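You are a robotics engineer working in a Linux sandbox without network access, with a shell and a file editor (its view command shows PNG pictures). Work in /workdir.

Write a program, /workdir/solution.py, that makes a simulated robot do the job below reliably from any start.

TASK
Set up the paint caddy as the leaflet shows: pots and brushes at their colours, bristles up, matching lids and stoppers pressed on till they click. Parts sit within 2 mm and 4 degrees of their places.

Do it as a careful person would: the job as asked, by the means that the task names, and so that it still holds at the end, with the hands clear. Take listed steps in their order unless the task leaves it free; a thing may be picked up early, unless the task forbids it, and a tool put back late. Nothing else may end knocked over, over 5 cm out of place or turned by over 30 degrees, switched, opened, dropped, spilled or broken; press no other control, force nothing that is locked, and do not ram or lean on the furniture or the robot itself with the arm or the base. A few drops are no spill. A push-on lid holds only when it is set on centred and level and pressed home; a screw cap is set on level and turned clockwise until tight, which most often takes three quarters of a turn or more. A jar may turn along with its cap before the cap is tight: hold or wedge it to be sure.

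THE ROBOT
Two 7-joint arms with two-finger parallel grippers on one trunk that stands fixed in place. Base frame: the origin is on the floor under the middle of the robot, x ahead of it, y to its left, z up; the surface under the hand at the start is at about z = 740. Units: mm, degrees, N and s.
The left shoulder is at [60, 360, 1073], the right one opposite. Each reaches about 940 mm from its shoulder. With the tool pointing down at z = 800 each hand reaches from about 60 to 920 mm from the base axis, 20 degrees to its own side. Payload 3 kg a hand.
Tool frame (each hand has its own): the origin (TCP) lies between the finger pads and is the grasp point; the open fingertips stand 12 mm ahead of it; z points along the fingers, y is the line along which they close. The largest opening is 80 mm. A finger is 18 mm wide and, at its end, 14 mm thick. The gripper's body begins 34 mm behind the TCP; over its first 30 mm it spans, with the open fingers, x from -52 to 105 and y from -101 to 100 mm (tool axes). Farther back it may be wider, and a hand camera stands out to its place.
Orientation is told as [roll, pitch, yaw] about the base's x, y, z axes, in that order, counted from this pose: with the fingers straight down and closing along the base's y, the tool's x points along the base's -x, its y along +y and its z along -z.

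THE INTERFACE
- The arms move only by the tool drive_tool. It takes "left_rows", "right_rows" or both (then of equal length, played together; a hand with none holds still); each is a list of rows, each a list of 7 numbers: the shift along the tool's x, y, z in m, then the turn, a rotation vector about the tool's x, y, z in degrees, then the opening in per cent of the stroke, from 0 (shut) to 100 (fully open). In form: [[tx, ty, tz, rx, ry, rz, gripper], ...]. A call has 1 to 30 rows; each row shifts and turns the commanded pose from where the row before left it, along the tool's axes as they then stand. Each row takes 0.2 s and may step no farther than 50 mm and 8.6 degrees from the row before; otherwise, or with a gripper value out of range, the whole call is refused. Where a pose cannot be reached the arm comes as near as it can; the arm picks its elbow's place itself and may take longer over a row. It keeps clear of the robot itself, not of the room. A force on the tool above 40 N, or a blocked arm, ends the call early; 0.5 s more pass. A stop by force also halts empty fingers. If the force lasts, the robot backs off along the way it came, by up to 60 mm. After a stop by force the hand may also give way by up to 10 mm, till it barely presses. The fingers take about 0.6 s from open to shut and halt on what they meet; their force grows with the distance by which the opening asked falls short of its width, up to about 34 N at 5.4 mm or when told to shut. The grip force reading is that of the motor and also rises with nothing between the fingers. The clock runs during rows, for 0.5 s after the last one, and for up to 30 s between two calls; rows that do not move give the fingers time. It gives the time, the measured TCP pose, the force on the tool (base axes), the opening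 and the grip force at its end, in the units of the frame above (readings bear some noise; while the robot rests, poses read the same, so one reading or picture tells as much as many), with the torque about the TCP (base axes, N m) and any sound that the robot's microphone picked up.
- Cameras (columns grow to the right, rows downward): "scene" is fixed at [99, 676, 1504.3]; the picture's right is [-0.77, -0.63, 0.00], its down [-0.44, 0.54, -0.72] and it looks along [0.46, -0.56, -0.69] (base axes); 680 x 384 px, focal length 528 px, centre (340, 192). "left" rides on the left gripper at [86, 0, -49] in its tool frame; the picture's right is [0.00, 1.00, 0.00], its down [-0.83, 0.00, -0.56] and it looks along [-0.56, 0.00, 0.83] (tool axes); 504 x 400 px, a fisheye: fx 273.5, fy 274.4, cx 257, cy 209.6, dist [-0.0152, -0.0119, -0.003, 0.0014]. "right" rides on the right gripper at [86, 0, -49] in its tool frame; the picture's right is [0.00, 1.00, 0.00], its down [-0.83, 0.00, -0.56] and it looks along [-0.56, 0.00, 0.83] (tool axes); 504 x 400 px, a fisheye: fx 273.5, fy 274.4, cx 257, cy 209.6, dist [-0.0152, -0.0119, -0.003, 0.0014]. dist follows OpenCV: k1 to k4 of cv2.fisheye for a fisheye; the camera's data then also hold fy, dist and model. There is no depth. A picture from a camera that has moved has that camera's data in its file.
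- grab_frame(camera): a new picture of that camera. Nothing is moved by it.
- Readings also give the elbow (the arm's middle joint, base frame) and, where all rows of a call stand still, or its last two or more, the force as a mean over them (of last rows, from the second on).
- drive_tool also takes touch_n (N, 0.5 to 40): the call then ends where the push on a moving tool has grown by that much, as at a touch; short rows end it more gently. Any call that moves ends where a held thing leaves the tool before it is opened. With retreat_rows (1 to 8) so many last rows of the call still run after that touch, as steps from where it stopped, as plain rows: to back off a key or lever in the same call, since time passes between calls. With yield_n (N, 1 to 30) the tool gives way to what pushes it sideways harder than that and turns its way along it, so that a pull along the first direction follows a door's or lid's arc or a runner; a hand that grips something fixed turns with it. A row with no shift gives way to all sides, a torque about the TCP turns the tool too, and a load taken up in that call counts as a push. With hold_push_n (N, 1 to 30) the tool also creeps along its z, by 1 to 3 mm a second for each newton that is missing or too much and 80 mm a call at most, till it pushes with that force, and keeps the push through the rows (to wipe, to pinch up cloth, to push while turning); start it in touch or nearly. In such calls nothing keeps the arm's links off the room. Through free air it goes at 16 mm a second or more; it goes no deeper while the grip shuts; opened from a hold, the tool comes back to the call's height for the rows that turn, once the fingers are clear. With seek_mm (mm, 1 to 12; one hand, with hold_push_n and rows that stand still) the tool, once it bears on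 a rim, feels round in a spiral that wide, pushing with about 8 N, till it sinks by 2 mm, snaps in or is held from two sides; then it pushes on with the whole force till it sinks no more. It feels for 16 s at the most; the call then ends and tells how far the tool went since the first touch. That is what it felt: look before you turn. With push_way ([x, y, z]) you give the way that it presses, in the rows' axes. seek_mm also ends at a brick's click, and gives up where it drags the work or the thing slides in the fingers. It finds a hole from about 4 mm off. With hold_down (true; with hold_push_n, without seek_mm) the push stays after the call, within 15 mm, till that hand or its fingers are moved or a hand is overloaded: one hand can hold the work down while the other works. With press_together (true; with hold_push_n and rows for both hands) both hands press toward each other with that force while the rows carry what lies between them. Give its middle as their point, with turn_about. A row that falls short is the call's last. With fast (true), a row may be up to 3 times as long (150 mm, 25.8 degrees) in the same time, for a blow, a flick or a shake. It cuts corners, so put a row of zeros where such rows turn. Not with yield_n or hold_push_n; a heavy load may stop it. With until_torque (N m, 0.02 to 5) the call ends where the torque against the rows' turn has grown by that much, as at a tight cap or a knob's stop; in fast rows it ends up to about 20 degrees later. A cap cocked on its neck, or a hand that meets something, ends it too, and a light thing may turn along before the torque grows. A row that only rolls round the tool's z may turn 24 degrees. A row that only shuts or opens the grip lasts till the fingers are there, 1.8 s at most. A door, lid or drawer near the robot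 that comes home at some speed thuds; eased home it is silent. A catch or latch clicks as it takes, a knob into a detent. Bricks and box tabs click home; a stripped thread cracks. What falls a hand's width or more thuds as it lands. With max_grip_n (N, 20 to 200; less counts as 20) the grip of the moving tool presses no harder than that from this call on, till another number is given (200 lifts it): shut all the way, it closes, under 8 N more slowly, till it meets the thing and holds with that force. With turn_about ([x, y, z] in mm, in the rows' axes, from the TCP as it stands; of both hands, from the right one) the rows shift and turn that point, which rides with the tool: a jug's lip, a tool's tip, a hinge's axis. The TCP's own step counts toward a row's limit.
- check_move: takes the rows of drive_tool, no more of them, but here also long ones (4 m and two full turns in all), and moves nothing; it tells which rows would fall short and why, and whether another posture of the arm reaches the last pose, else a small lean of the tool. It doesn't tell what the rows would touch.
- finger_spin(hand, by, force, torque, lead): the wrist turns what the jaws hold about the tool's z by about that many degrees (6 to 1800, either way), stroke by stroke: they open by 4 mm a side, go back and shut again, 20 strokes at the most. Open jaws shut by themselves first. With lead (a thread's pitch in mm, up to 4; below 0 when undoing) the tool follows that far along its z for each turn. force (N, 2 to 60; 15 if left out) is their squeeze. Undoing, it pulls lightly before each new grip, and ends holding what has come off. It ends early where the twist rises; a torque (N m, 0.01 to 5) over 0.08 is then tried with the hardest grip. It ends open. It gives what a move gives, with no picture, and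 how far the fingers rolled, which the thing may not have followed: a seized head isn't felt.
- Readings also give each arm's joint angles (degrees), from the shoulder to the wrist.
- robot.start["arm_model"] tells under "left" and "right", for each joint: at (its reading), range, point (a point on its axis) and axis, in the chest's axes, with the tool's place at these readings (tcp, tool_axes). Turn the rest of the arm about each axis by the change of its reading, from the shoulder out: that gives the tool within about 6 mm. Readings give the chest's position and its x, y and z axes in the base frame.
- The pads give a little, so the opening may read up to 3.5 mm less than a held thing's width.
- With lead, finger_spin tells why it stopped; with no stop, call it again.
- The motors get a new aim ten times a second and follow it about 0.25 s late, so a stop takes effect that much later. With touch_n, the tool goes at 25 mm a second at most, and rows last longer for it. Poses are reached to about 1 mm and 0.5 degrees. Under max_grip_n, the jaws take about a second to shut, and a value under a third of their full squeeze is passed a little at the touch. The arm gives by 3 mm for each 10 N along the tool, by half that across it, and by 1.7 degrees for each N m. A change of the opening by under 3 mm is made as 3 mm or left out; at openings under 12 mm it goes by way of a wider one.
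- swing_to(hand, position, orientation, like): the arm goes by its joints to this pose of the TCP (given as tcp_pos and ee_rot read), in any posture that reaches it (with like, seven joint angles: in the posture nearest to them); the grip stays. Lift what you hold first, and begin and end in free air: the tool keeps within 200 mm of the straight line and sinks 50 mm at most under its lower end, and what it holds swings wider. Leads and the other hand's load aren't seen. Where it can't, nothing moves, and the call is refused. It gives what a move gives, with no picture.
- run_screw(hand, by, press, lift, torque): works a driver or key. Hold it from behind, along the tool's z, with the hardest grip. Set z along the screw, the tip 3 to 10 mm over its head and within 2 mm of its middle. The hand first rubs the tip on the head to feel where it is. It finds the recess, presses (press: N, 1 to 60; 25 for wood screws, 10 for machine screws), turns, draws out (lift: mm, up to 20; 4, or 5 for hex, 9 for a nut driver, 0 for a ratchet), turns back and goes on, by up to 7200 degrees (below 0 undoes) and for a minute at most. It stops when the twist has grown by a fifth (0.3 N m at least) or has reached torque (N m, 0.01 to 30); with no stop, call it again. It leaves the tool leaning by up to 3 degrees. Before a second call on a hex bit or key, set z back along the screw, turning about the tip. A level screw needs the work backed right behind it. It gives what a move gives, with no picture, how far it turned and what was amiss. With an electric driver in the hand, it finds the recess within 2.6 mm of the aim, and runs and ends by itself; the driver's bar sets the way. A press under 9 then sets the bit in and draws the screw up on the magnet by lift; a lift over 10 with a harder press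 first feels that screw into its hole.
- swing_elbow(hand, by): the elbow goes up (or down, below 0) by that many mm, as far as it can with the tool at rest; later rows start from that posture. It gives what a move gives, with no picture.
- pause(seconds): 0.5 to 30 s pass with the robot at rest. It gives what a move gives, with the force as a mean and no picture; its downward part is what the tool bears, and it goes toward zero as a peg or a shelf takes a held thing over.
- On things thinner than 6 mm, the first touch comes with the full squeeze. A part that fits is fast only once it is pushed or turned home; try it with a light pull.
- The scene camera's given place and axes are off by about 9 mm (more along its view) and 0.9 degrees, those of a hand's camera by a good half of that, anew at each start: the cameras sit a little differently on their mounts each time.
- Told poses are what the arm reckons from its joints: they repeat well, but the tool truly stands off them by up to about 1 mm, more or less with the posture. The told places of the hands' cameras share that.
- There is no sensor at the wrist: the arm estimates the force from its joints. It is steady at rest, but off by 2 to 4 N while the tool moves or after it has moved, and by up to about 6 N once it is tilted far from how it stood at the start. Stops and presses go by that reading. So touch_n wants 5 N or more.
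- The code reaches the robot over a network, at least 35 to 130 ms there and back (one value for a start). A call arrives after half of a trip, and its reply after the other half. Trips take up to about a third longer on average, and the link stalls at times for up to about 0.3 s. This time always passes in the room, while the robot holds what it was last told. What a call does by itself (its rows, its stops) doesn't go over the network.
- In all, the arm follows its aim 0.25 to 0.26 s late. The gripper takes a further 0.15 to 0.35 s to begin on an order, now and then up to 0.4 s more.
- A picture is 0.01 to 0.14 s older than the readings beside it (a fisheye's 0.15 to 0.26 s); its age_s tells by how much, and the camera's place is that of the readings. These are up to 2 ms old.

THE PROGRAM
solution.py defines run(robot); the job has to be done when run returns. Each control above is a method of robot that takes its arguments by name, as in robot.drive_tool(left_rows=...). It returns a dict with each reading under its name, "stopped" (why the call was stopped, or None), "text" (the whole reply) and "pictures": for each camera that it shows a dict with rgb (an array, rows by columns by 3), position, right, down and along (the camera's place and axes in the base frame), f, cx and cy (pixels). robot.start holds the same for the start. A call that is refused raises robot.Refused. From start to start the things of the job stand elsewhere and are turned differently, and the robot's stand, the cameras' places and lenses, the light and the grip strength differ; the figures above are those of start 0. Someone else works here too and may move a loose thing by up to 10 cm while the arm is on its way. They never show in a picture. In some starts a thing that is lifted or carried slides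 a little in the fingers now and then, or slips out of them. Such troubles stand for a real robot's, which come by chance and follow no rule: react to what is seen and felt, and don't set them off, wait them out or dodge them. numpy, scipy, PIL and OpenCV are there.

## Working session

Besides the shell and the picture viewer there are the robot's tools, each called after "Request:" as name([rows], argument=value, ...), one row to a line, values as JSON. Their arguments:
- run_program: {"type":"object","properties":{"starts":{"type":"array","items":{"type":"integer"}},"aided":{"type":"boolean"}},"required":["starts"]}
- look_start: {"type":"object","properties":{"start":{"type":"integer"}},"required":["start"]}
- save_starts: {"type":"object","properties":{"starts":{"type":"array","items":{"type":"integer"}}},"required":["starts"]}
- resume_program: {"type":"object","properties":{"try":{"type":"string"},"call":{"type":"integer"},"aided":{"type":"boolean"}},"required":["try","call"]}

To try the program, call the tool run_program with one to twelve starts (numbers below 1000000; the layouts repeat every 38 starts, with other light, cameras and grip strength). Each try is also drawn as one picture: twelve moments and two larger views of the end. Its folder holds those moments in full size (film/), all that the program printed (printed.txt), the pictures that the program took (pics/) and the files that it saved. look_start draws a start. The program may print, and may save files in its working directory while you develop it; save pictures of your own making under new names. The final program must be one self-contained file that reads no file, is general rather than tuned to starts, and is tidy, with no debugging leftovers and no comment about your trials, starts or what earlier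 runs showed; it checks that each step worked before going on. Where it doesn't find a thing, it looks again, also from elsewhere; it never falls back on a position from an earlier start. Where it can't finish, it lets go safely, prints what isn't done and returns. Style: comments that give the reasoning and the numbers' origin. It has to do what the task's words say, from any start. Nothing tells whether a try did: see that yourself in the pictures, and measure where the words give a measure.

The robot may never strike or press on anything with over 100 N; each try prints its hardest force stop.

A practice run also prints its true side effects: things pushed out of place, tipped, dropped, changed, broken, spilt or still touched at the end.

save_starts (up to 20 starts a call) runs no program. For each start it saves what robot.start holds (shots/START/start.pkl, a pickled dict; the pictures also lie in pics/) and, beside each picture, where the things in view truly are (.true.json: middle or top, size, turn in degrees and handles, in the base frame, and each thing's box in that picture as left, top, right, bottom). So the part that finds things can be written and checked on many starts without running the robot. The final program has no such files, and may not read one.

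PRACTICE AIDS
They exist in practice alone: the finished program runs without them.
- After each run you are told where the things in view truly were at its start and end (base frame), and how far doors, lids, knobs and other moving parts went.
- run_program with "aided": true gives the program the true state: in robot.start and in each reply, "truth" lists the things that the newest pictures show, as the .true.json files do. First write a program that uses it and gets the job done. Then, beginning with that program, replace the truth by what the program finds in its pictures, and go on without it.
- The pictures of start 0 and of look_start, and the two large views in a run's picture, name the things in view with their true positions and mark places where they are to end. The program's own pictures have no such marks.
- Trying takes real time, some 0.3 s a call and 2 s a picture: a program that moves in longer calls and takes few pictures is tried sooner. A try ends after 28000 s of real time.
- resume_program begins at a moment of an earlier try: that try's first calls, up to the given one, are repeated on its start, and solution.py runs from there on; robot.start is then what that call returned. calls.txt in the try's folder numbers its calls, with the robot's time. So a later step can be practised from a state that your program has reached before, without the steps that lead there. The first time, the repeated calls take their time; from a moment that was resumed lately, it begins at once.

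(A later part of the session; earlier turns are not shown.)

View /workdir/v/a.png

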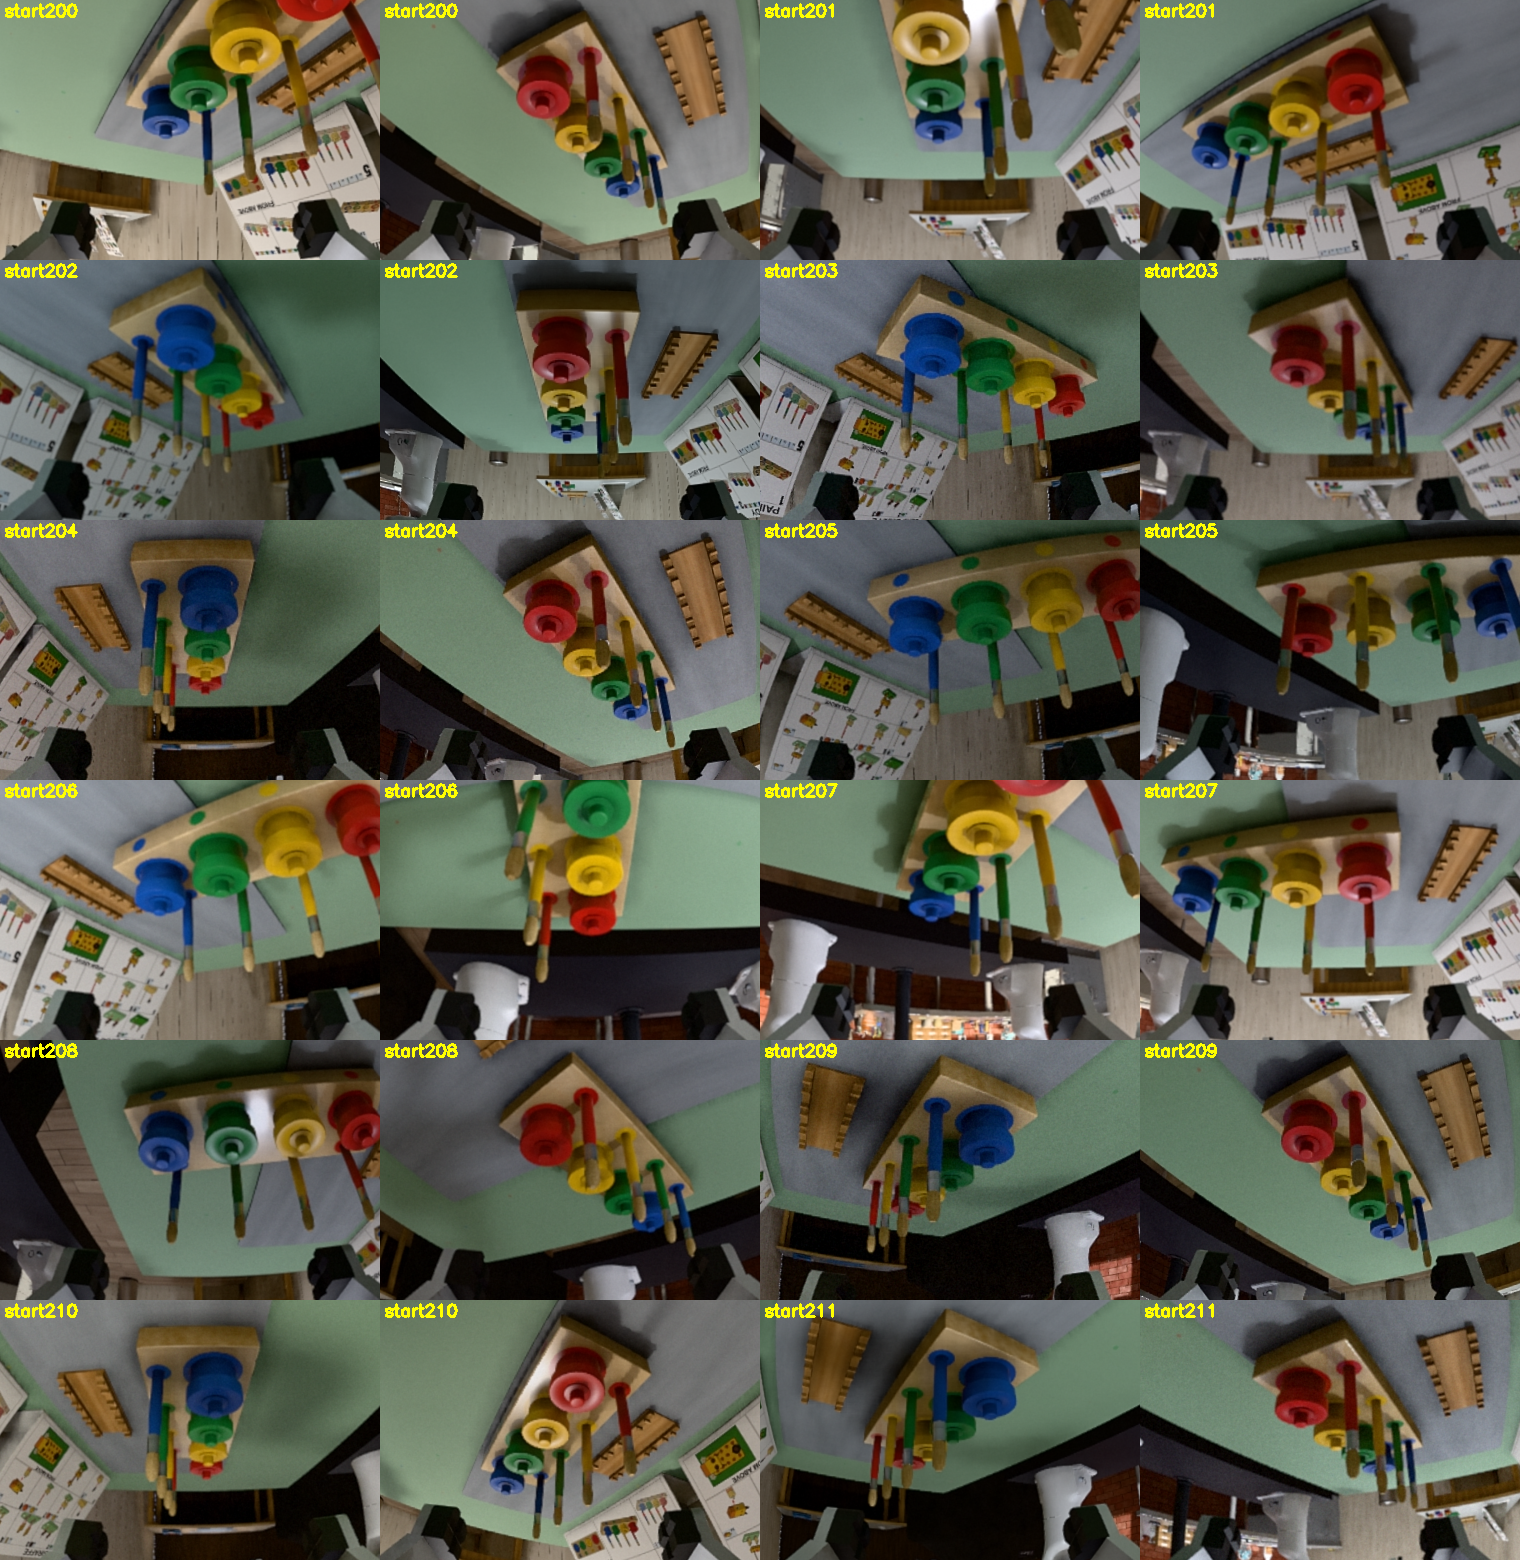

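Request:
run_program(starts=[326,327,328,329,330,331,332,333], aided=false)

```text
start 326: the program ran to its end; ended at 1005 s after 641 calls; force stops 0; side effects: none; picture: runs/023_start326/film.png
truly, at the start (base frame, mm): paint caddy middle [487.0, 208.0, 760.0], turned -58.0 degrees; non-spill pot middle [655.0, 427.0, 775.0], turned -90.0 degrees; chubby brush middle [739.0, 228.0, 764.0], turned -90.0 degrees; non-spill pot middle [540.0, 434.0, 775.0], turned 15.0 degrees; chubby brush middle [739.0, 136.0, 764.0], turned -90.0 degrees; non-spill pot middle [671.0, 582.0, 772.0], turned -15.0 degrees; chubby brush middle [739.0, 182.0, 764.0], turned -90.0 degrees; non-spill pot middle [499.0, 516.0, 773.0], turned -90.0 degrees; chubby brush middle [739.0, 274.0, 764.0], turned -90.0 degrees; funnel lid middle [506.0, -100.0, 753.0], turned -75.0 degrees; pot stopper middle [745.0, -5.0, 758.0], turned 0.0 degrees; funnel lid middle [635.0, -98.0, 753.0], turned -175.0 degrees; pot stopper middle [689.0, 80.0, 758.0], turned 165.0 degrees; funnel lid middle [489.0, -17.0, 751.0], turned 3.0 degrees; pot stopper middle [710.0, 337.0, 758.0], turned 6.0 degrees; funnel lid middle [655.0, -17.0, 753.0], turned 0.0 degrees
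truly, at the end (base frame, mm): paint caddy middle [488.0, 208.0, 760.0], turned -58.0 degrees; non-spill pot middle [413.0, 296.0, 779.0], turned 176.0 degrees; chubby brush middle [461.0, 327.0, 820.0], turned -58.0 degrees; non-spill pot middle [453.0, 232.0, 781.0], turned -164.0 degrees; chubby brush middle [501.0, 263.0, 821.0], turned -179.0 degrees; non-spill pot middle [493.0, 167.0, 782.0], turned 58.0 degrees; chubby brush middle [541.0, 198.0, 823.0], turned 180.0 degrees; non-spill pot middle [533.0, 103.0, 784.0], turned 87.0 degrees; chubby brush middle [581.0, 133.0, 824.0], turned 0.0 degrees; funnel lid middle [412.0, 296.0, 804.0], turned -95.0 degrees; pot stopper middle [412.0, 296.0, 813.0], turned -122.0 degrees; funnel lid middle [452.0, 232.0, 805.0], turned -166.0 degrees; pot stopper middle [452.0, 232.0, 814.0], turned 59.0 degrees; funnel lid middle [492.0, 167.0, 807.0], turned -98.0 degrees; pot stopper middle [491.0, 167.0, 816.0], turned 73.0 degrees; funnel lid middle [532.0, 103.0, 809.0], turned 137.0 degrees
The caddy is set up.

start 327: the program ran to its end; ended at 925 s after 589 calls; force stops 0; side effects: none; picture: runs/023_start327/film.png
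truly, at the start (base frame, mm): paint caddy middle [529.0, 95.0, 761.0], turned -88.0 degrees; non-spill pot middle [655.0, 327.0, 775.0], turned -90.0 degrees; chubby brush middle [739.0, 128.0, 764.0], turned -90.0 degrees; non-spill pot middle [394.0, 249.0, 769.0], turned 94.0 degrees; chubby brush middle [739.0, 36.0, 764.0], turned -90.0 degrees; non-spill pot middle [616.0, 416.0, 775.0], turned 83.0 degrees; chubby brush middle [739.0, 82.0, 764.0], turned -90.0 degrees; non-spill pot middle [512.0, 414.0, 775.0], turned -17.0 degrees; chubby brush middle [739.0, 174.0, 764.0], turned -90.0 degrees; funnel lid middle [501.0, -246.0, 751.0], turned 42.0 degrees; pot stopper middle [773.0, -85.0, 758.0], turned 23.0 degrees; funnel lid middle [652.0, -238.0, 753.0], turned -113.0 degrees; pot stopper middle [769.0, -35.0, 758.0], turned -176.0 degrees; funnel lid middle [404.0, -123.0, 747.0], turned -142.0 degrees; pot stopper middle [730.0, 224.0, 758.0], turned -85.0 degrees; funnel lid middle [645.0, -91.0, 753.0], turned 163.0 degrees
truly, at the end (base frame, mm): paint caddy middle [530.0, 95.0, 761.0], turned -88.0 degrees; non-spill pot middle [510.0, 209.0, 783.0], turned 149.0 degrees; chubby brush middle [567.0, 211.0, 821.0], turned 149.0 degrees; non-spill pot middle [513.0, 133.0, 783.0], turned 19.0 degrees; chubby brush middle [571.0, 135.0, 821.0], turned 170.0 degrees; non-spill pot middle [516.0, 57.0, 783.0], turned 82.0 degrees; chubby brush middle [574.0, 59.0, 821.0], turned -61.0 degrees; non-spill pot middle [518.0, -19.0, 783.0], turned -74.0 degrees; chubby brush middle [576.0, -17.0, 821.0], turned -72.0 degrees; funnel lid middle [510.0, 209.0, 808.0], turned 139.0 degrees; pot stopper middle [510.0, 209.0, 817.0], turned 111.0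 degrees; funnel lid middle [513.0, 133.0, 808.0], turned 38.0 degrees; pot stopper middle [513.0, 133.0, 817.0], turned -33.0 degrees; funnel lid middle [516.0, 57.0, 808.0], turned -8.0 degrees; pot stopper middle [516.0, 57.0, 817.0], turned 169.0 degrees; funnel lid middle [518.0, -19.0, 808.0], turned 97.0 degrees
The caddy is set up.

start 328: the program ran to its end; ended at 859 s after 581 calls; force stops 0; side effects: none; picture: runs/023_start328/film.png
truly, at the start (base frame, mm): paint caddy middle [597.0, -3.0, 761.0], turned 84.0 degrees; non-spill pot middle [705.0, 227.0, 775.0], turned -90.0 degrees; chubby brush middle [789.0, 28.0, 764.0], turned -90.0 degrees; non-spill pot middle [615.0, 227.0, 775.0], turned -90.0 degrees; chubby brush middle [789.0, -64.0, 764.0], turned -90.0 degrees; non-spill pot middle [670.0, 383.0, 772.0], turned -19.0 degrees; chubby brush middle [789.0, -18.0, 764.0], turned -90.0 degrees; non-spill pot middle [569.0, 340.0, 775.0], turned 145.0 degrees; chubby brush middle [789.0, 74.0, 764.0], turned -90.0 degrees; funnel lid middle [620.0, -329.0, 753.0], turned 27.0 degrees; pot stopper middle [843.0, -207.0, 758.0], turned 130.0 degrees; funnel lid middle [734.0, -359.0, 753.0], turned -158.0 degrees; pot stopper middle [841.0, -154.0, 758.0], turned -63.0 degrees; funnel lid middle [615.0, -217.0, 753.0], turned 0.0 degrees; pot stopper middle [849.0, 196.0, 758.0], turned 106.0 degrees; funnel lid middle [696.0, -211.0, 753.0], turned 98.0 degrees
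truly, at the end (base frame, mm): paint caddy middle [598.0, -3.0, 761.0], turned 83.0 degrees; non-spill pot middle [601.0, -118.0, 783.0], turned -141.0 degrees; chubby brush middle [543.0, -111.0, 821.0], turned 18.0 degrees; non-spill pot middle [609.0, -42.0, 783.0], turned 63.0 degrees; chubby brush middle [552.0, -36.0, 821.0], turned 33.0 degrees; non-spill pot middle [618.0, 33.0, 783.0], turned 102.0 degrees; chubby brush middle [561.0, 39.0, 821.0], turned -147.0 degrees; non-spill pot middle [627.0, 109.0, 783.0], turned 127.0 degrees; chubby brush middle [569.0, 116.0, 821.0], turned 18.0 degrees; funnel lid middle [601.0, -118.0, 808.0], turned 130.0 degrees; pot stopper middle [601.0, -118.0, 817.0], turned 172.0 degrees; funnel lid middle [609.0, -42.0, 808.0], turned 114.0 degrees; pot stopper middle [609.0, -42.0, 817.0], turned -11.0 degrees; funnel lid middle [618.0, 33.0, 808.0], turned 87.0 degrees; pot stopper middle [618.0, 33.0, 817.0], turned 95.0 degrees; funnel lid middle [627.0, 109.0, 808.0], turned -26.0 degrees
The caddy is set up.

start 329: the program ran to its end; ended at 942 s after 618 calls; force stops 0; side effects: none; picture: runs/023_start329/film.png
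truly, at the start (base frame, mm): paint caddy middle [534.0, 2.0, 760.0], turned 135.0 degrees; non-spill pot middle [706.0, 227.0, 775.0], turned -90.0 degrees; chubby brush middle [789.0, 27.0, 764.0], turned -90.0 degrees; non-spill pot middle [579.0, 229.0, 775.0], turned 117.0 degrees; chubby brush middle [788.0, -65.0, 764.0], turned -90.0 degrees; non-spill pot middle [685.0, 363.0, 775.0], turned -172.0 degrees; chubby brush middle [789.0, -19.0, 764.0], turned -90.0 degrees; non-spill pot middle [599.0, 380.0, 773.0], turned -27.0 degrees; chubby brush middle [789.0, 73.0, 764.0], turned -90.0 degrees; funnel lid middle [612.0, -307.0, 753.0], turned 0.0 degrees; pot stopper middle [793.0, -206.0, 758.0], turned 0.0 degrees; funnel lid middle [764.0, -334.0, 753.0], turned -7.0 degrees; pot stopper middle [816.0, -131.0, 758.0], turned 100.0 degrees; funnel lid middle [613.0, -217.0, 753.0], turned 0.0 degrees; pot stopper middle [848.0, 120.0, 758.0], turned -96.0 degrees; funnel lid middle [703.0, -217.0, 753.0], turned 0.0 degrees
truly, at the end (base frame, mm): paint caddy middle [534.0, 2.0, 760.0], turned 135.0 degrees; non-spill pot middle [625.0, -68.0, 785.0], turned 180.0 degrees; chubby brush middle [583.0, -108.0, 822.0], turned -180.0 degrees; non-spill pot middle [571.0, -13.0, 783.0], turned 153.0 degrees; chubby brush middle [529.0, -54.0, 821.0], turned 179.0 degrees; non-spill pot middle [518.0, 40.0, 782.0], turned -94.0 degrees; chubby brush middle [476.0, -1.0, 819.0], turned -3.0 degrees; non-spill pot middle [464.0, 94.0, 780.0], turned 43.0 degrees; chubby brush middle [422.0, 53.0, 817.0], turned -2.0 degrees; funnel lid middle [625.0, -68.0, 810.0], turned 75.0 degrees; pot stopper middle [624.0, -68.0, 819.0], turned -116.0 degrees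; funnel lid middle [571.0, -13.0, 808.0], turned 50.0 degrees; pot stopper middle [570.0, -13.0, 817.0], turned -60.0 degrees; funnel lid middle [517.0, 40.0, 806.0], turned 44.0 degrees; pot stopper middle [517.0, 40.0, 815.0], turned 90.0 degrees; funnel lid middle [463.0, 94.0, 804.0], turned 30.0 degrees
The caddy is set up.

start 330: the program ran to its end; ended at 997 s after 629 calls; force stops 0; side effects: none; picture: runs/023_start330/film.png
truly, at the start (base frame, mm): paint caddy middle [491.0, 85.0, 760.0], turned -39.0 degrees; non-spill pot middle [655.0, 277.0, 775.0], turned -90.0 degrees; chubby brush middle [739.0, 78.0, 764.0], turned -90.0 degrees; non-spill pot middle [512.0, 293.0, 775.0], turned 164.0 degrees; chubby brush middle [739.0, -14.0, 764.0], turned -90.0 degrees; non-spill pot middle [686.0, 424.0, 774.0], turned 75.0 degrees; chubby brush middle [739.0, 32.0, 764.0], turned -90.0 degrees; non-spill pot middle [575.0, 406.0, 775.0], turned 86.0 degrees; chubby brush middle [739.0, 124.0, 764.0], turned -90.0 degrees; funnel lid middle [494.0, -263.0, 751.0], turned 89.0 degrees; pot stopper middle [772.0, -164.0, 758.0], turned -3.0 degrees; funnel lid middle [650.0, -300.0, 753.0], turned -47.0 degrees; pot stopper middle [772.0, -65.0, 758.0], turned -14.0 degrees; funnel lid middle [515.0, -183.0, 753.0], turned -88.0 degrees; pot stopper middle [783.0, 178.0, 758.0], turned 129.0 degrees; funnel lid middle [655.0, -167.0, 753.0], turned 0.0 degrees
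truly, at the end (base frame, mm): paint caddy middle [492.0, 86.0, 760.0], turned -40.0 degrees; non-spill pot middle [393.0, 146.0, 779.0], turned -62.0 degrees; chubby brush middle [429.0, 191.0, 819.0], turned -179.0 degrees; non-spill pot middle [451.0, 98.0, 781.0], turned 49.0 degrees; chubby brush middle [487.0, 142.0, 821.0], turned 2.0 degrees; non-spill pot middle [510.0, 49.0, 783.0], turned 161.0 degrees; chubby brush middle [545.0, 94.0, 823.0], turned 2.0 degrees; non-spill pot middle [567.0, 0.0, 785.0], turned 2.0 degrees; chubby brush middle [604.0, 45.0, 825.0], turned 1.0 degrees; funnel lid middle [392.0, 146.0, 804.0], turned -102.0 degrees; pot stopper middle [392.0, 146.0, 813.0], turned -20.0 degrees; funnel lid middle [450.0, 98.0, 806.0], turned 46.0 degrees; pot stopper middle [450.0, 98.0, 815.0], turned -162.0 degrees; funnel lid middle [509.0, 49.0, 808.0], turned -126.0 degrees; pot stopper middle [509.0, 49.0, 817.0], turned -80.0 degrees; funnel lid middle [567.0, 0.0, 810.0], turned 170.0 degrees
The caddy is set up.

start 331: the program ran to its end; ended at 1041 s after 658 calls; force stops 0; side effects: none; picture: runs/023_start331/film.png
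truly, at the start (base frame, mm): paint caddy middle [505.0, 130.0, 760.0], turned 92.0 degrees; non-spill pot middle [643.0, 292.0, 775.0], turned 142.0 degrees; chubby brush middle [742.0, 136.0, 764.0], turned -90.0 degrees; non-spill pot middle [568.0, 334.0, 775.0], turned -90.0 degrees; chubby brush middle [742.0, 44.0, 764.0], turned -90.0 degrees; non-spill pot middle [628.0, 470.0, 775.0], turned 32.0 degrees; chubby brush middle [742.0, 90.0, 764.0], turned -90.0 degrees; non-spill pot middle [538.0, 436.0, 775.0], turned 9.0 degrees; chubby brush middle [742.0, 182.0, 764.0], turned -90.0 degrees; funnel lid middle [524.0, -256.0, 751.0], turned 0.0 degrees; pot stopper middle [779.0, -80.0, 758.0], turned 156.0 degrees; funnel lid middle [693.0, -217.0, 753.0], turned -21.0 degrees; pot stopper middle [713.0, -45.0, 758.0], turned -96.0 degrees; funnel lid middle [511.0, -112.0, 753.0], turned -104.0 degrees; pot stopper middle [805.0, 250.0, 758.0], turned -112.0 degrees; funnel lid middle [658.0, -110.0, 753.0], turned 0.0 degrees
truly, at the end (base frame, mm): paint caddy middle [505.0, 136.0, 760.0], turned 92.0 degrees; non-spill pot middle [523.0, 22.0, 784.0], turned -27.0 degrees; chubby brush middle [462.0, 20.0, 817.0], turned 2.0 degrees; non-spill pot middle [520.0, 98.0, 784.0], turned -142.0 degrees; chubby brush middle [459.0, 96.0, 817.0], turned -30.0 degrees; non-spill pot middle [518.0, 174.0, 784.0], turned -109.0 degrees; chubby brush middle [457.0, 172.0, 817.0], turned -29.0 degrees; non-spill pot middle [516.0, 250.0, 783.0], turned 48.0 degrees; chubby brush middle [454.0, 248.0, 817.0], turned 179.0 degrees; funnel lid middle [520.0, 22.0, 809.0], turned 74.0 degrees; pot stopper middle [520.0, 22.0, 817.0], turned -170.0 degrees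; funnel lid middle [518.0, 98.0, 808.0], turned 86.0 degrees; pot stopper middle [517.0, 98.0, 817.0], turned -95.0 degrees; funnel lid middle [516.0, 174.0, 808.0], turned -106.0 degrees; pot stopper middle [515.0, 174.0, 817.0], turned 52.0 degrees; funnel lid middle [513.0, 250.0, 808.0], turned -117.0 degrees
yellow lid: the jaws did not meet it
yellow lid: it is not where it was
The caddy is set up.

start 332: the program ran to its end; ended at 978 s after 621 calls; force stops 0; side effects: none; picture: runs/023_start332/film.png
truly, at the start (base frame, mm): paint caddy middle [630.0, 9.0, 761.0], turned -89.0 degrees; non-spill pot middle [735.0, 224.0, 775.0], turned -77.0 degrees; chubby brush middle [789.0, 34.0, 764.0], turned -89.0 degrees; non-spill pot middle [484.0, 104.0, 769.0], turned 114.0 degrees; chubby brush middle [790.0, -58.0, 764.0], turned -89.0 degrees; non-spill pot middle [710.0, 334.0, 775.0], turned -138.0 degrees; chubby brush middle [789.0, -12.0, 764.0], turned -89.0 degrees; non-spill pot middle [612.0, 363.0, 775.0], turned -59.0 degrees; chubby brush middle [788.0, 80.0, 764.0], turned -89.0 degrees; funnel lid middle [582.0, -358.0, 751.0], turned 126.0 degrees; pot stopper middle [797.0, -199.0, 758.0], turned 1.0 degrees; funnel lid middle [750.0, -332.0, 753.0], turned -130.0 degrees; pot stopper middle [855.0, -150.0, 758.0], turned -143.0 degrees; funnel lid middle [561.0, -216.0, 753.0], turned -121.0 degrees; pot stopper middle [786.0, 145.0, 758.0], turned 116.0 degrees; funnel lid middle [708.0, -212.0, 753.0], turned 1.0 degrees
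truly, at the end (base frame, mm): paint caddy middle [631.0, 9.0, 761.0], turned -89.0 degrees; non-spill pot middle [613.0, 123.0, 783.0], turned -173.0 degrees; chubby brush middle [671.0, 124.0, 821.0], turned 40.0 degrees; non-spill pot middle [614.0, 47.0, 783.0], turned 143.0 degrees; chubby brush middle [672.0, 48.0, 821.0], turned -37.0 degrees; non-spill pot middle [615.0, -29.0, 783.0], turned 108.0 degrees; chubby brush middle [672.0, -28.0, 821.0], turned -36.0 degrees; non-spill pot middle [616.0, -105.0, 783.0], turned -166.0 degrees; chubby brush middle [674.0, -104.0, 821.0], turned -34.0 degrees; funnel lid middle [613.0, 123.0, 808.0], turned 126.0 degrees; pot stopper middle [613.0, 123.0, 817.0], turned -17.0 degrees; funnel lid middle [614.0, 47.0, 808.0], turned -102.0 degrees; pot stopper middle [614.0, 47.0, 817.0], turned -17.0 degrees; funnel lid middle [615.0, -29.0, 808.0], turned -176.0 degrees; pot stopper middle [615.0, -29.0, 817.0], turned -52.0 degrees; funnel lid middle [616.0, -105.0, 808.0], turned -106.0 degrees
green stopper: the jaws did not meet it
green stopper: it is not where it was
The caddy is set up.

start 333: the program ran to its end; ended at 1004 s after 633 calls; force stops 0; side effects: none; picture: runs/023_start333/film.png
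truly, at the start (base frame, mm): paint caddy middle [519.0, 48.0, 760.0], turned 39.0 degrees; non-spill pot middle [689.0, 261.0, 775.0], turned 62.0 degrees; chubby brush middle [789.0, 78.0, 764.0], turned -90.0 degrees; non-spill pot middle [538.0, 301.0, 772.0], turned 141.0 degrees; chubby brush middle [789.0, -14.0, 764.0], turned -90.0 degrees; non-spill pot middle [678.0, 395.0, 775.0], turned -83.0 degrees; chubby brush middle [789.0, 32.0, 764.0], turned -90.0 degrees; non-spill pot middle [588.0, 425.0, 774.0], turned 47.0 degrees; chubby brush middle [789.0, 124.0, 764.0], turned -90.0 degrees; funnel lid middle [562.0, -255.0, 753.0], turned 172.0 degrees; pot stopper middle [795.0, -155.0, 758.0], turned 0.0 degrees; funnel lid middle [682.0, -258.0, 753.0], turned 3.0 degrees; pot stopper middle [781.0, -72.0, 758.0], turned -37.0 degrees; funnel lid middle [568.0, -156.0, 753.0], turned -69.0 degrees; pot stopper middle [801.0, 223.0, 758.0], turned -93.0 degrees; funnel lid middle [735.0, -148.0, 753.0], turned -90.0 degrees
truly, at the end (base frame, mm): paint caddy middle [520.0, 48.0, 760.0], turned 38.0 degrees; non-spill pot middle [439.0, -35.0, 779.0], turned -4.0 degrees; chubby brush middle [402.0, 11.0, 817.0], turned 3.0 degrees; non-spill pot middle [499.0, 13.0, 781.0], turned -35.0 degrees; chubby brush middle [462.0, 58.0, 819.0], turned -177.0 degrees; non-spill pot middle [559.0, 59.0, 783.0], turned 17.0 degrees; chubby brush middle [522.0, 105.0, 820.0], turned -179.0 degrees; non-spill pot middle [619.0, 106.0, 785.0], turned 139.0 degrees; chubby brush middle [582.0, 152.0, 822.0], turned -176.0 degrees; funnel lid middle [438.0, -35.0, 804.0], turned 97.0 degrees; pot stopper middle [438.0, -35.0, 813.0], turned -147.0 degrees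; funnel lid middle [499.0, 13.0, 806.0], turned 33.0 degrees; pot stopper middle [498.0, 13.0, 815.0], turned 65.0 degrees; funnel lid middle [558.0, 59.0, 808.0], turned -176.0 degrees; pot stopper middle [558.0, 59.0, 817.0], turned -85.0 degrees; funnel lid middle [618.0, 106.0, 809.0], turned -76.0 degrees
The caddy is set up.
```

Request:
run_program(starts=[5008,5009,5010,5011,5012,5013,5014,5015], aided=false)

```text
start 5008: the program ran to its end; ended at 911 s after 583 calls; force stops 0; side effects: none; picture: runs/024_start5008/film.png
truly, at the start (base frame, mm): paint caddy middle [580.0, 55.0, 761.0], turned -90.0 degrees; non-spill pot middle [655.0, 277.0, 775.0], turned -90.0 degrees; chubby brush middle [739.0, 78.0, 764.0], turned -90.0 degrees; non-spill pot middle [548.0, 301.0, 775.0], turned -141.0 degrees; chubby brush middle [739.0, -14.0, 764.0], turned -90.0 degrees; non-spill pot middle [620.0, 400.0, 775.0], turned -19.0 degrees; chubby brush middle [739.0, 32.0, 764.0], turned -90.0 degrees; non-spill pot middle [534.0, 424.0, 774.0], turned -34.0 degrees; chubby brush middle [739.0, 124.0, 764.0], turned -90.0 degrees; funnel lid middle [520.0, -278.0, 753.0], turned -104.0 degrees; pot stopper middle [745.0, -155.0, 758.0], turned 0.0 degrees; funnel lid middle [668.0, -290.0, 753.0], turned -117.0 degrees; pot stopper middle [767.0, -97.0, 758.0], turned -41.0 degrees; funnel lid middle [580.0, -175.0, 753.0], turned 83.0 degrees; pot stopper middle [694.0, 189.0, 758.0], turned 71.0 degrees; funnel lid middle [655.0, -167.0, 753.0], turned 0.0 degrees
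truly, at the end (base frame, mm): paint caddy middle [580.0, 56.0, 761.0], turned -90.0 degrees; non-spill pot middle [564.0, 170.0, 783.0], turned 104.0 degrees; chubby brush middle [622.0, 169.0, 821.0], turned -144.0 degrees; non-spill pot middle [564.0, 93.0, 783.0], turned 86.0 degrees; chubby brush middle [622.0, 94.0, 821.0], turned -146.0 degrees; non-spill pot middle [564.0, 18.0, 783.0], turned -70.0 degrees; chubby brush middle [622.0, 18.0, 821.0], turned -41.0 degrees; non-spill pot middle [564.0, -59.0, 783.0], turned -118.0 degrees; chubby brush middle [622.0, -58.0, 821.0], turned -145.0 degrees; funnel lid middle [564.0, 170.0, 808.0], turned -141.0 degrees; pot stopper middle [564.0, 170.0, 817.0], turned -45.0 degrees; funnel lid middle [564.0, 93.0, 808.0], turned 137.0 degrees; pot stopper middle [564.0, 93.0, 817.0], turned -144.0 degrees; funnel lid middle [564.0, 18.0, 808.0], turned 18.0 degrees; pot stopper middle [564.0, 18.0, 817.0], turned 147.0 degrees; funnel lid middle [564.0, -59.0, 808.0], turned 157.0 degrees
The caddy is set up.

start 5009: the program ran to its end; ended at 940 s after 593 calls; force stops 0; side effects: none; picture: runs/024_start5009/film.png
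truly, at the start (base frame, mm): paint caddy middle [567.0, 98.0, 761.0], turned -112.0 degrees; non-spill pot middle [705.0, 327.0, 775.0], turned -90.0 degrees; chubby brush middle [789.0, 128.0, 764.0], turned -90.0 degrees; non-spill pot middle [561.0, 341.0, 775.0], turned -136.0 degrees; chubby brush middle [789.0, 36.0, 764.0], turned -90.0 degrees; non-spill pot middle [705.0, 417.0, 775.0], turned -90.0 degrees; chubby brush middle [789.0, 82.0, 764.0], turned -90.0 degrees; non-spill pot middle [588.0, 447.0, 775.0], turned -19.0 degrees; chubby brush middle [789.0, 174.0, 764.0], turned -90.0 degrees; funnel lid middle [568.0, -261.0, 751.0], turned 2.0 degrees; pot stopper middle [817.0, -97.0, 758.0], turned -77.0 degrees; funnel lid middle [659.0, -263.0, 752.0], turned 161.0 degrees; pot stopper middle [773.0, -19.0, 758.0], turned 147.0 degrees; funnel lid middle [612.0, -132.0, 753.0], turned 168.0 degrees; pot stopper middle [795.0, 250.0, 758.0], turned 0.0 degrees; funnel lid middle [705.0, -117.0, 753.0], turned 0.0 degrees
truly, at the end (base frame, mm): paint caddy middle [568.0, 99.0, 761.0], turned -112.0 degrees; non-spill pot middle [595.0, 210.0, 783.0], turned -118.0 degrees; chubby brush middle [649.0, 189.0, 821.0], turned 27.0 degrees; non-spill pot middle [567.0, 140.0, 783.0], turned 165.0 degrees; chubby brush middle [621.0, 119.0, 821.0], turned -62.0 degrees; non-spill pot middle [540.0, 69.0, 783.0], turned -125.0 degrees; chubby brush middle [593.0, 48.0, 821.0], turned -62.0 degrees; non-spill pot middle [511.0, -1.0, 783.0], turned -49.0 degrees; chubby brush middle [565.0, -23.0, 821.0], turned 133.0 degrees; funnel lid middle [595.0, 210.0, 808.0], turned 139.0 degrees; pot stopper middle [595.0, 210.0, 817.0], turned -4.0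 degrees; funnel lid middle [567.0, 140.0, 808.0], turned -140.0 degrees; pot stopper middle [567.0, 140.0, 817.0], turned -171.0 degrees; funnel lid middle [540.0, 69.0, 808.0], turned -143.0 degrees; pot stopper middle [540.0, 69.0, 817.0], turned 101.0 degrees; funnel lid middle [511.0, -1.0, 808.0], turned 16.0 degrees
The caddy is set up.

start 5010: the program ran to its end; ended at 1092 s after 667 calls; force stops 0; side effects: none; picture: runs/024_start5010/film.png
truly, at the start (base frame, mm): paint caddy middle [538.0, 87.0, 760.0], turned -6.0 degrees; non-spill pot middle [683.0, 227.0, 775.0], turned -163.0 degrees; chubby brush middle [791.0, 86.0, 764.0], turned -90.0 degrees; non-spill pot middle [542.0, 300.0, 772.0], turned 159.0 degrees; chubby brush middle [792.0, -6.0, 764.0], turned -90.0 degrees; non-spill pot middle [749.0, 390.0, 775.0], turned 165.0 degrees; chubby brush middle [792.0, 40.0, 764.0], turned -90.0 degrees; non-spill pot middle [579.0, 405.0, 775.0], turned 57.0 degrees; chubby brush middle [791.0, 132.0, 764.0], turned -90.0 degrees; funnel lid middle [590.0, -276.0, 753.0], turned -23.0 degrees; pot stopper middle [798.0, -147.0, 758.0], turned 0.0 degrees; funnel lid middle [772.0, -278.0, 753.0], turned 29.0 degrees; pot stopper middle [822.0, -80.0, 758.0], turned 92.0 degrees; funnel lid middle [618.0, -160.0, 753.0], turned 0.0 degrees; pot stopper middle [819.0, 195.0, 758.0], turned 118.0 degrees; funnel lid middle [708.0, -159.0, 753.0], turned 0.0 degrees
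truly, at the end (base frame, mm): paint caddy middle [539.0, 87.0, 760.0], turned -6.0 degrees; non-spill pot middle [423.0, 82.0, 778.0], turned -71.0 degrees; chubby brush middle [428.0, 141.0, 817.0], turned -83.0 degrees; non-spill pot middle [499.0, 75.0, 781.0], turned -151.0 degrees; chubby brush middle [503.0, 133.0, 820.0], turned 107.0 degrees; non-spill pot middle [574.0, 67.0, 783.0], turned 11.0 degrees; chubby brush middle [579.0, 125.0, 822.0], turned -80.0 degrees; non-spill pot middle [650.0, 60.0, 786.0], turned 173.0 degrees; chubby brush middle [655.0, 118.0, 825.0], turned -7.0 degrees; funnel lid middle [422.0, 82.0, 803.0], turned -103.0 degrees; pot stopper middle [422.0, 82.0, 812.0], turned -120.0 degrees; funnel lid middle [499.0, 75.0, 806.0], turned -103.0 degrees; pot stopper middle [498.0, 75.0, 815.0], turned -128.0 degrees; funnel lid middle [574.0, 67.0, 808.0], turned 128.0 degrees; pot stopper middle [573.0, 67.0, 817.0], turned -95.0 degrees; funnel lid middle [650.0, 60.0, 811.0], turned 110.0 degrees
blue pot: the left arm was stopped: stopped in row 7 (left hand): the held thing left the tool; the commanded pose is now the measured one
blue pot: it has slipped out of the fingers
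blue lid: it is not where it was
The caddy is set up.

start 5011: the program ran to its end; ended at 952 s after 611 calls; force stops 0; side effects: none; picture: runs/024_start5011/film.png
truly, at the start (base frame, mm): paint caddy middle [580.0, 105.0, 761.0], turned -90.0 degrees; non-spill pot middle [655.0, 327.0, 775.0], turned -90.0 degrees; chubby brush middle [739.0, 128.0, 764.0], turned -90.0 degrees; non-spill pot middle [494.0, 337.0, 773.0], turned 77.0 degrees; chubby brush middle [739.0, 36.0, 764.0], turned -90.0 degrees; non-spill pot middle [655.0, 417.0, 775.0], turned -90.0 degrees; chubby brush middle [739.0, 82.0, 764.0], turned -90.0 degrees; non-spill pot middle [565.0, 417.0, 775.0], turned -90.0 degrees; chubby brush middle [739.0, 174.0, 764.0], turned -90.0 degrees; funnel lid middle [543.0, -263.0, 752.0], turned 74.0 degrees; pot stopper middle [690.0, -38.0, 758.0], turned -133.0 degrees; funnel lid middle [672.0, -212.0, 753.0], turned -56.0 degrees; pot stopper middle [768.0, -23.0, 758.0], turned -42.0 degrees; funnel lid middle [406.0, -69.0, 747.0], turned 145.0 degrees; pot stopper middle [697.0, 233.0, 758.0], turned 160.0 degrees; funnel lid middle [655.0, -117.0, 753.0], turned 0.0 degrees
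truly, at the end (base frame, mm): paint caddy middle [581.0, 105.0, 761.0], turned -90.0 degrees; non-spill pot middle [566.0, 219.0, 783.0], turned -101.0 degrees; chubby brush middle [623.0, 219.0, 821.0], turned -3.0 degrees; non-spill pot middle [565.0, 143.0, 783.0], turned 127.0 degrees; chubby brush middle [623.0, 143.0, 821.0], turned 39.0 degrees; non-spill pot middle [565.0, 67.0, 783.0], turned -137.0 degrees; chubby brush middle [623.0, 67.0, 821.0], turned 143.0 degrees; non-spill pot middle [565.0, -9.0, 783.0], turned -129.0 degrees; chubby brush middle [624.0, -8.0, 821.0], turned -97.0 degrees; funnel lid middle [566.0, 219.0, 808.0], turned -4.0 degrees; pot stopper middle [566.0, 219.0, 817.0], turned -22.0 degrees; funnel lid middle [565.0, 143.0, 808.0], turned 127.0 degrees; pot stopper middle [565.0, 143.0, 817.0], turned -152.0 degrees; funnel lid middle [565.0, 67.0, 808.0], turned 144.0 degrees; pot stopper middle [565.0, 67.0, 817.0], turned 3.0 degrees; funnel lid middle [565.0, -9.0, 808.0], turned -26.0 degrees
The caddy is set up.

start 5012: the program ran to its end; ended at 1102 s after 699 calls; force stops 0; side effects: none; picture: runs/024_start5012/film.png
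truly, at the start (base frame, mm): paint caddy middle [492.0, 111.0, 760.0], turned 12.0 degrees; non-spill pot middle [687.0, 295.0, 775.0], turned -88.0 degrees; chubby brush middle [739.0, 128.0, 764.0], turned -90.0 degrees; non-spill pot middle [597.0, 339.0, 775.0], turned -166.0 degrees; chubby brush middle [739.0, 36.0, 764.0], turned -90.0 degrees; non-spill pot middle [640.0, 439.0, 775.0], turned -114.0 degrees; chubby brush middle [739.0, 82.0, 764.0], turned -90.0 degrees; non-spill pot middle [565.0, 417.0, 775.0], turned -90.0 degrees; chubby brush middle [739.0, 174.0, 764.0], turned -90.0 degrees; funnel lid middle [547.0, -239.0, 753.0], turned 87.0 degrees; pot stopper middle [787.0, -84.0, 758.0], turned -23.0 degrees; funnel lid middle [647.0, -251.0, 753.0], turned -91.0 degrees; pot stopper middle [745.0, -40.0, 758.0], turned 0.0 degrees; funnel lid middle [565.0, -117.0, 753.0], turned 0.0 degrees; pot stopper middle [715.0, 225.0, 758.0], turned 159.0 degrees; funnel lid middle [655.0, -117.0, 753.0], turned 0.0 degrees
truly, at the end (base frame, mm): paint caddy middle [491.0, 111.0, 760.0], turned 12.0 degrees; non-spill pot middle [382.0, 72.0, 779.0], turned -120.0 degrees; chubby brush middle [369.0, 128.0, 817.0], turned -88.0 degrees; non-spill pot middle [457.0, 88.0, 781.0], turned 135.0 degrees; chubby brush middle [443.0, 144.0, 819.0], turned 165.0 degrees; non-spill pot middle [531.0, 103.0, 784.0], turned -32.0 degrees; chubby brush middle [517.0, 160.0, 822.0], turned -88.0 degrees; non-spill pot middle [605.0, 119.0, 786.0], turned 116.0 degrees; chubby brush middle [592.0, 176.0, 824.0], turned 0.0 degrees; funnel lid middle [381.0, 72.0, 803.0], turned -27.0 degrees; pot stopper middle [381.0, 72.0, 812.0], turned -67.0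 degrees; funnel lid middle [456.0, 88.0, 806.0], turned -60.0 degrees; pot stopper middle [456.0, 88.0, 815.0], turned -14.0 degrees; funnel lid middle [530.0, 103.0, 808.0], turned 124.0 degrees; pot stopper middle [530.0, 103.0, 817.0], turned -101.0 degrees; funnel lid middle [604.0, 119.0, 811.0], turned -60.0 degrees
red stopper: the right arm was stopped: stopped in row 6 (right hand): the held thing left the tool; the commanded pose is now the measured one
red stopper: it has slipped out of the fingers
red stopper: it is not where it was
The caddy is set up.

start 5013: the program ran to its end; ended at 1000 s after 635 calls; force stops 0; side effects: none; picture: runs/024_start5013/film.png
truly, at the start (base frame, mm): paint caddy middle [479.0, 137.0, 760.0], turned 136.0 degrees; non-spill pot middle [655.0, 377.0, 775.0], turned -90.0 degrees; chubby brush middle [739.0, 178.0, 764.0], turned -90.0 degrees; non-spill pot middle [531.0, 358.0, 775.0], turned -25.0 degrees; chubby brush middle [739.0, 86.0, 764.0], turned -90.0 degrees; non-spill pot middle [695.0, 480.0, 775.0], turned -37.0 degrees; chubby brush middle [739.0, 132.0, 764.0], turned -90.0 degrees; non-spill pot middle [490.0, 459.0, 772.0], turned 98.0 degrees; chubby brush middle [739.0, 224.0, 764.0], turned -90.0 degrees; funnel lid middle [528.0, -206.0, 752.0], turned -107.0 degrees; pot stopper middle [802.0, -55.0, 758.0], turned 81.0 degrees; funnel lid middle [658.0, -210.0, 753.0], turned -68.0 degrees; pot stopper middle [768.0, 23.0, 758.0], turned -150.0 degrees; funnel lid middle [520.0, -80.0, 753.0], turned -36.0 degrees; pot stopper middle [745.0, 300.0, 758.0], turned 0.0 degrees; funnel lid middle [655.0, -67.0, 753.0], turned 0.0 degrees
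truly, at the end (base frame, mm): paint caddy middle [480.0, 138.0, 760.0], turned 136.0 degrees; non-spill pot middle [572.0, 70.0, 785.0], turned -165.0 degrees; chubby brush middle [530.0, 28.0, 822.0], turned 179.0 degrees; non-spill pot middle [517.0, 123.0, 783.0], turned -27.0 degrees; chubby brush middle [476.0, 81.0, 820.0], turned 180.0 degrees; non-spill pot middle [462.0, 175.0, 781.0], turned 58.0 degrees; chubby brush middle [421.0, 134.0, 819.0], turned 179.0 degrees; non-spill pot middle [409.0, 229.0, 780.0], turned 74.0 degrees; chubby brush middle [366.0, 187.0, 817.0], turned 0.0 degrees; funnel lid middle [571.0, 70.0, 810.0], turned -164.0 degrees; pot stopper middle [571.0, 70.0, 819.0], turned -87.0 degrees; funnel lid middle [516.0, 123.0, 808.0], turned 34.0 degrees; pot stopper middle [516.0, 123.0, 817.0], turned 48.0 degrees; funnel lid middle [462.0, 175.0, 806.0], turned -140.0 degrees; pot stopper middle [461.0, 175.0, 815.0], turned 25.0 degrees; funnel lid middle [408.0, 229.0, 804.0], turned -147.0 degrees
The caddy is set up.

start 5014: the program ran to its end; ended at 1507 s after 937 calls; force stops 0; side effects: none; picture: runs/024_start5014/film.png
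truly, at the start (base frame, mm): paint caddy middle [630.0, 205.0, 761.0], turned -90.0 degrees; non-spill pot middle [705.0, 427.0, 775.0], turned -90.0 degrees; chubby brush middle [789.0, 228.0, 764.0], turned -90.0 degrees; non-spill pot middle [562.0, 430.0, 775.0], turned 25.0 degrees; chubby brush middle [789.0, 136.0, 764.0], turned -90.0 degrees; non-spill pot middle [731.0, 506.0, 775.0], turned 57.0 degrees; chubby brush middle [789.0, 182.0, 764.0], turned -90.0 degrees; non-spill pot middle [594.0, 547.0, 775.0], turned -30.0 degrees; chubby brush middle [789.0, 274.0, 764.0], turned -90.0 degrees; funnel lid middle [611.0, -136.0, 753.0], turned -151.0 degrees; pot stopper middle [795.0, -5.0, 758.0], turned 0.0 degrees; funnel lid middle [741.0, -114.0, 753.0], turned 57.0 degrees; pot stopper middle [807.0, 53.0, 758.0], turned 104.0 degrees; funnel lid middle [508.0, 26.0, 747.0], turned -107.0 degrees; pot stopper middle [829.0, 363.0, 758.0], turned -129.0 degrees; funnel lid middle [705.0, -17.0, 753.0], turned 0.0 degrees
truly, at the end (base frame, mm): paint caddy middle [631.0, 205.0, 761.0], turned -90.0 degrees; non-spill pot middle [614.0, 319.0, 783.0], turned 64.0 degrees; chubby brush middle [673.0, 319.0, 821.0], turned -84.0 degrees; non-spill pot middle [615.0, 242.0, 783.0], turned -7.0 degrees; chubby brush middle [673.0, 243.0, 821.0], turned -61.0 degrees; non-spill pot middle [614.0, 167.0, 783.0], turned -82.0 degrees; chubby brush middle [673.0, 166.0, 821.0], turned -128.0 degrees; non-spill pot middle [615.0, 91.0, 783.0], turned -59.0 degrees; chubby brush middle [673.0, 90.0, 821.0], turned -82.0 degrees; funnel lid middle [614.0, 319.0, 808.0], turned -45.0 degrees; pot stopper middle [614.0, 319.0, 817.0], turned -130.0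 degrees; funnel lid middle [615.0, 242.0, 808.0], turned 0.0 degrees; pot stopper middle [549.0, 139.0, 751.0], turned -80.0 degrees; funnel lid middle [614.0, 167.0, 808.0], turned 175.0 degrees; pot stopper middle [614.0, 167.0, 817.0], turned -60.0 degrees; funnel lid middle [615.0, 91.0, 808.0], turned -69.0 degrees
yellow stopper: the left arm was stopped: stopped in row 5 (left hand): the held thing left the tool; the commanded pose is now the measured one
yellow stopper: it has slipped out of the fingers
yellow stopper: the right arm was stopped: stopped in row 5 (right hand): the held thing left the tool; the commanded pose is now the measured one
yellow stopper: it has slipped out of the fingers
yellow stopper: no hand has the reach and the room for it
yellow stopper: no hand has the reach and the room for it
red stopper: the left arm was stopped: stopped in row 8 (left hand): the held thing left the tool; the commanded pose is now the measured one
red stopper: it has slipped out of the fingers
yellow stopper: no hand has the reach and the room for it
yellow stopper: no hand has the reach and the room for it
yellow stopper: no hand has the reach and the room for it
yellow stopper: no hand has the reach and the room for it
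yellow stopper: no hand has the reach and the room for it
yellow stopper: no hand has the reach and the room for it
yellow stopper: no hand has the reach and the room for it
yellow stopper: no hand has the reach and the room for it
yellow stopper: no hand has the reach and the room for it
yellow stopper: no hand has the reach and the room for it
yellow stopper: no hand has the reach and the room for it
yellow stopper: no hand has the reach and the room for it
yellow stopper: no hand has the reach and the room for it
yellow stopper: no hand has the reach and the room for it
yellow stopper: no hand has the reach and the room for it
yellow stopper: no hand has the reach and the room for it
yellow stopper: no hand has the reach and the room for it
yellow stopper: no hand has the reach and the room for it
yellow stopper: no hand has the reach and the room for it
yellow stopper: no hand has the reach and the room for it
Not done: yellow stopper

start 5015: the program ran to its end; ended at 1383 s after 860 calls; force stops 0; side effects: none; picture: runs/024_start5015/film.png
truly, at the start (base frame, mm): paint caddy middle [580.0, 55.0, 761.0], turned -90.0 degrees; non-spill pot middle [655.0, 277.0, 775.0], turned -90.0 degrees; chubby brush middle [739.0, 78.0, 764.0], turned -90.0 degrees; non-spill pot middle [489.0, 287.0, 772.0], turned -174.0 degrees; chubby brush middle [739.0, -14.0, 764.0], turned -90.0 degrees; non-spill pot middle [717.0, 385.0, 775.0], turned 50.0 degrees; chubby brush middle [739.0, 32.0, 764.0], turned -90.0 degrees; non-spill pot middle [571.0, 407.0, 775.0], turned -10.0 degrees; chubby brush middle [739.0, 124.0, 764.0], turned -90.0 degrees; funnel lid middle [596.0, -300.0, 753.0], turned -3.0 degrees; pot stopper middle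 [766.0, -149.0, 758.0], turned -105.0 degrees; funnel lid middle [693.0, -297.0, 753.0], turned 172.0 degrees; pot stopper middle [745.0, -90.0, 758.0], turned 0.0 degrees; funnel lid middle [498.0, -192.0, 752.0], turned 99.0 degrees; pot stopper middle [745.0, 200.0, 758.0], turned 0.0 degrees; funnel lid middle [675.0, -169.0, 753.0], turned -121.0 degrees
truly, at the end (base frame, mm): paint caddy middle [573.0, 59.0, 761.0], turned -91.0 degrees; non-spill pot middle [560.0, 174.0, 783.0], turned -164.0 degrees; chubby brush middle [618.0, 172.0, 821.0], turned -179.0 degrees; non-spill pot middle [558.0, 98.0, 783.0], turned -105.0 degrees; chubby brush middle [616.0, 96.0, 821.0], turned 34.0 degrees; non-spill pot middle [557.0, 22.0, 783.0], turned -41.0 degrees; chubby brush middle [614.0, 20.0, 821.0], turned -146.0 degrees; non-spill pot middle [554.0, -54.0, 783.0], turned -119.0 degrees; chubby brush middle [612.0, -56.0, 821.0], turned 173.0 degrees; funnel lid middle [560.0, 174.0, 808.0], turned 29.0 degrees; pot stopper middle [560.0, 174.0, 817.0], turned 37.0 degrees; funnel lid middle [558.0, 98.0, 808.0], turned 5.0 degrees; pot stopper middle [558.0, 98.0, 817.0], turned -69.0 degrees; funnel lid middle [556.0, 22.0, 808.0], turned 67.0 degrees; pot stopper middle [556.0, 22.0, 817.0], turned -109.0 degrees; funnel lid middle [554.0, -54.0, 808.0], turned 105.0 degrees
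yellow pot: the right arm was stopped: stopped in row 5 (right hand): the held thing left the tool; the commanded pose is now the measured one
yellow pot: it has slipped out of the fingers
yellow pot: it did not go home
yellow pot: it does not sit in the fingers as it should
yellow pot: it did not go home
yellow pot: it did not go home
red pot: the caddy has been moved
red pot: the left arm was stopped: stopped in row 5 (left hand): the held thing left the tool; the commanded pose is now the measured one
red pot: it has slipped out of the fingers
red pot: the left arm was stopped: stopped in row 5 (left hand): the held thing left the tool; the commanded pose is now the measured one
red pot: it has slipped out of the fingers
blue brush: the caddy has been moved
The caddy is set up.
```

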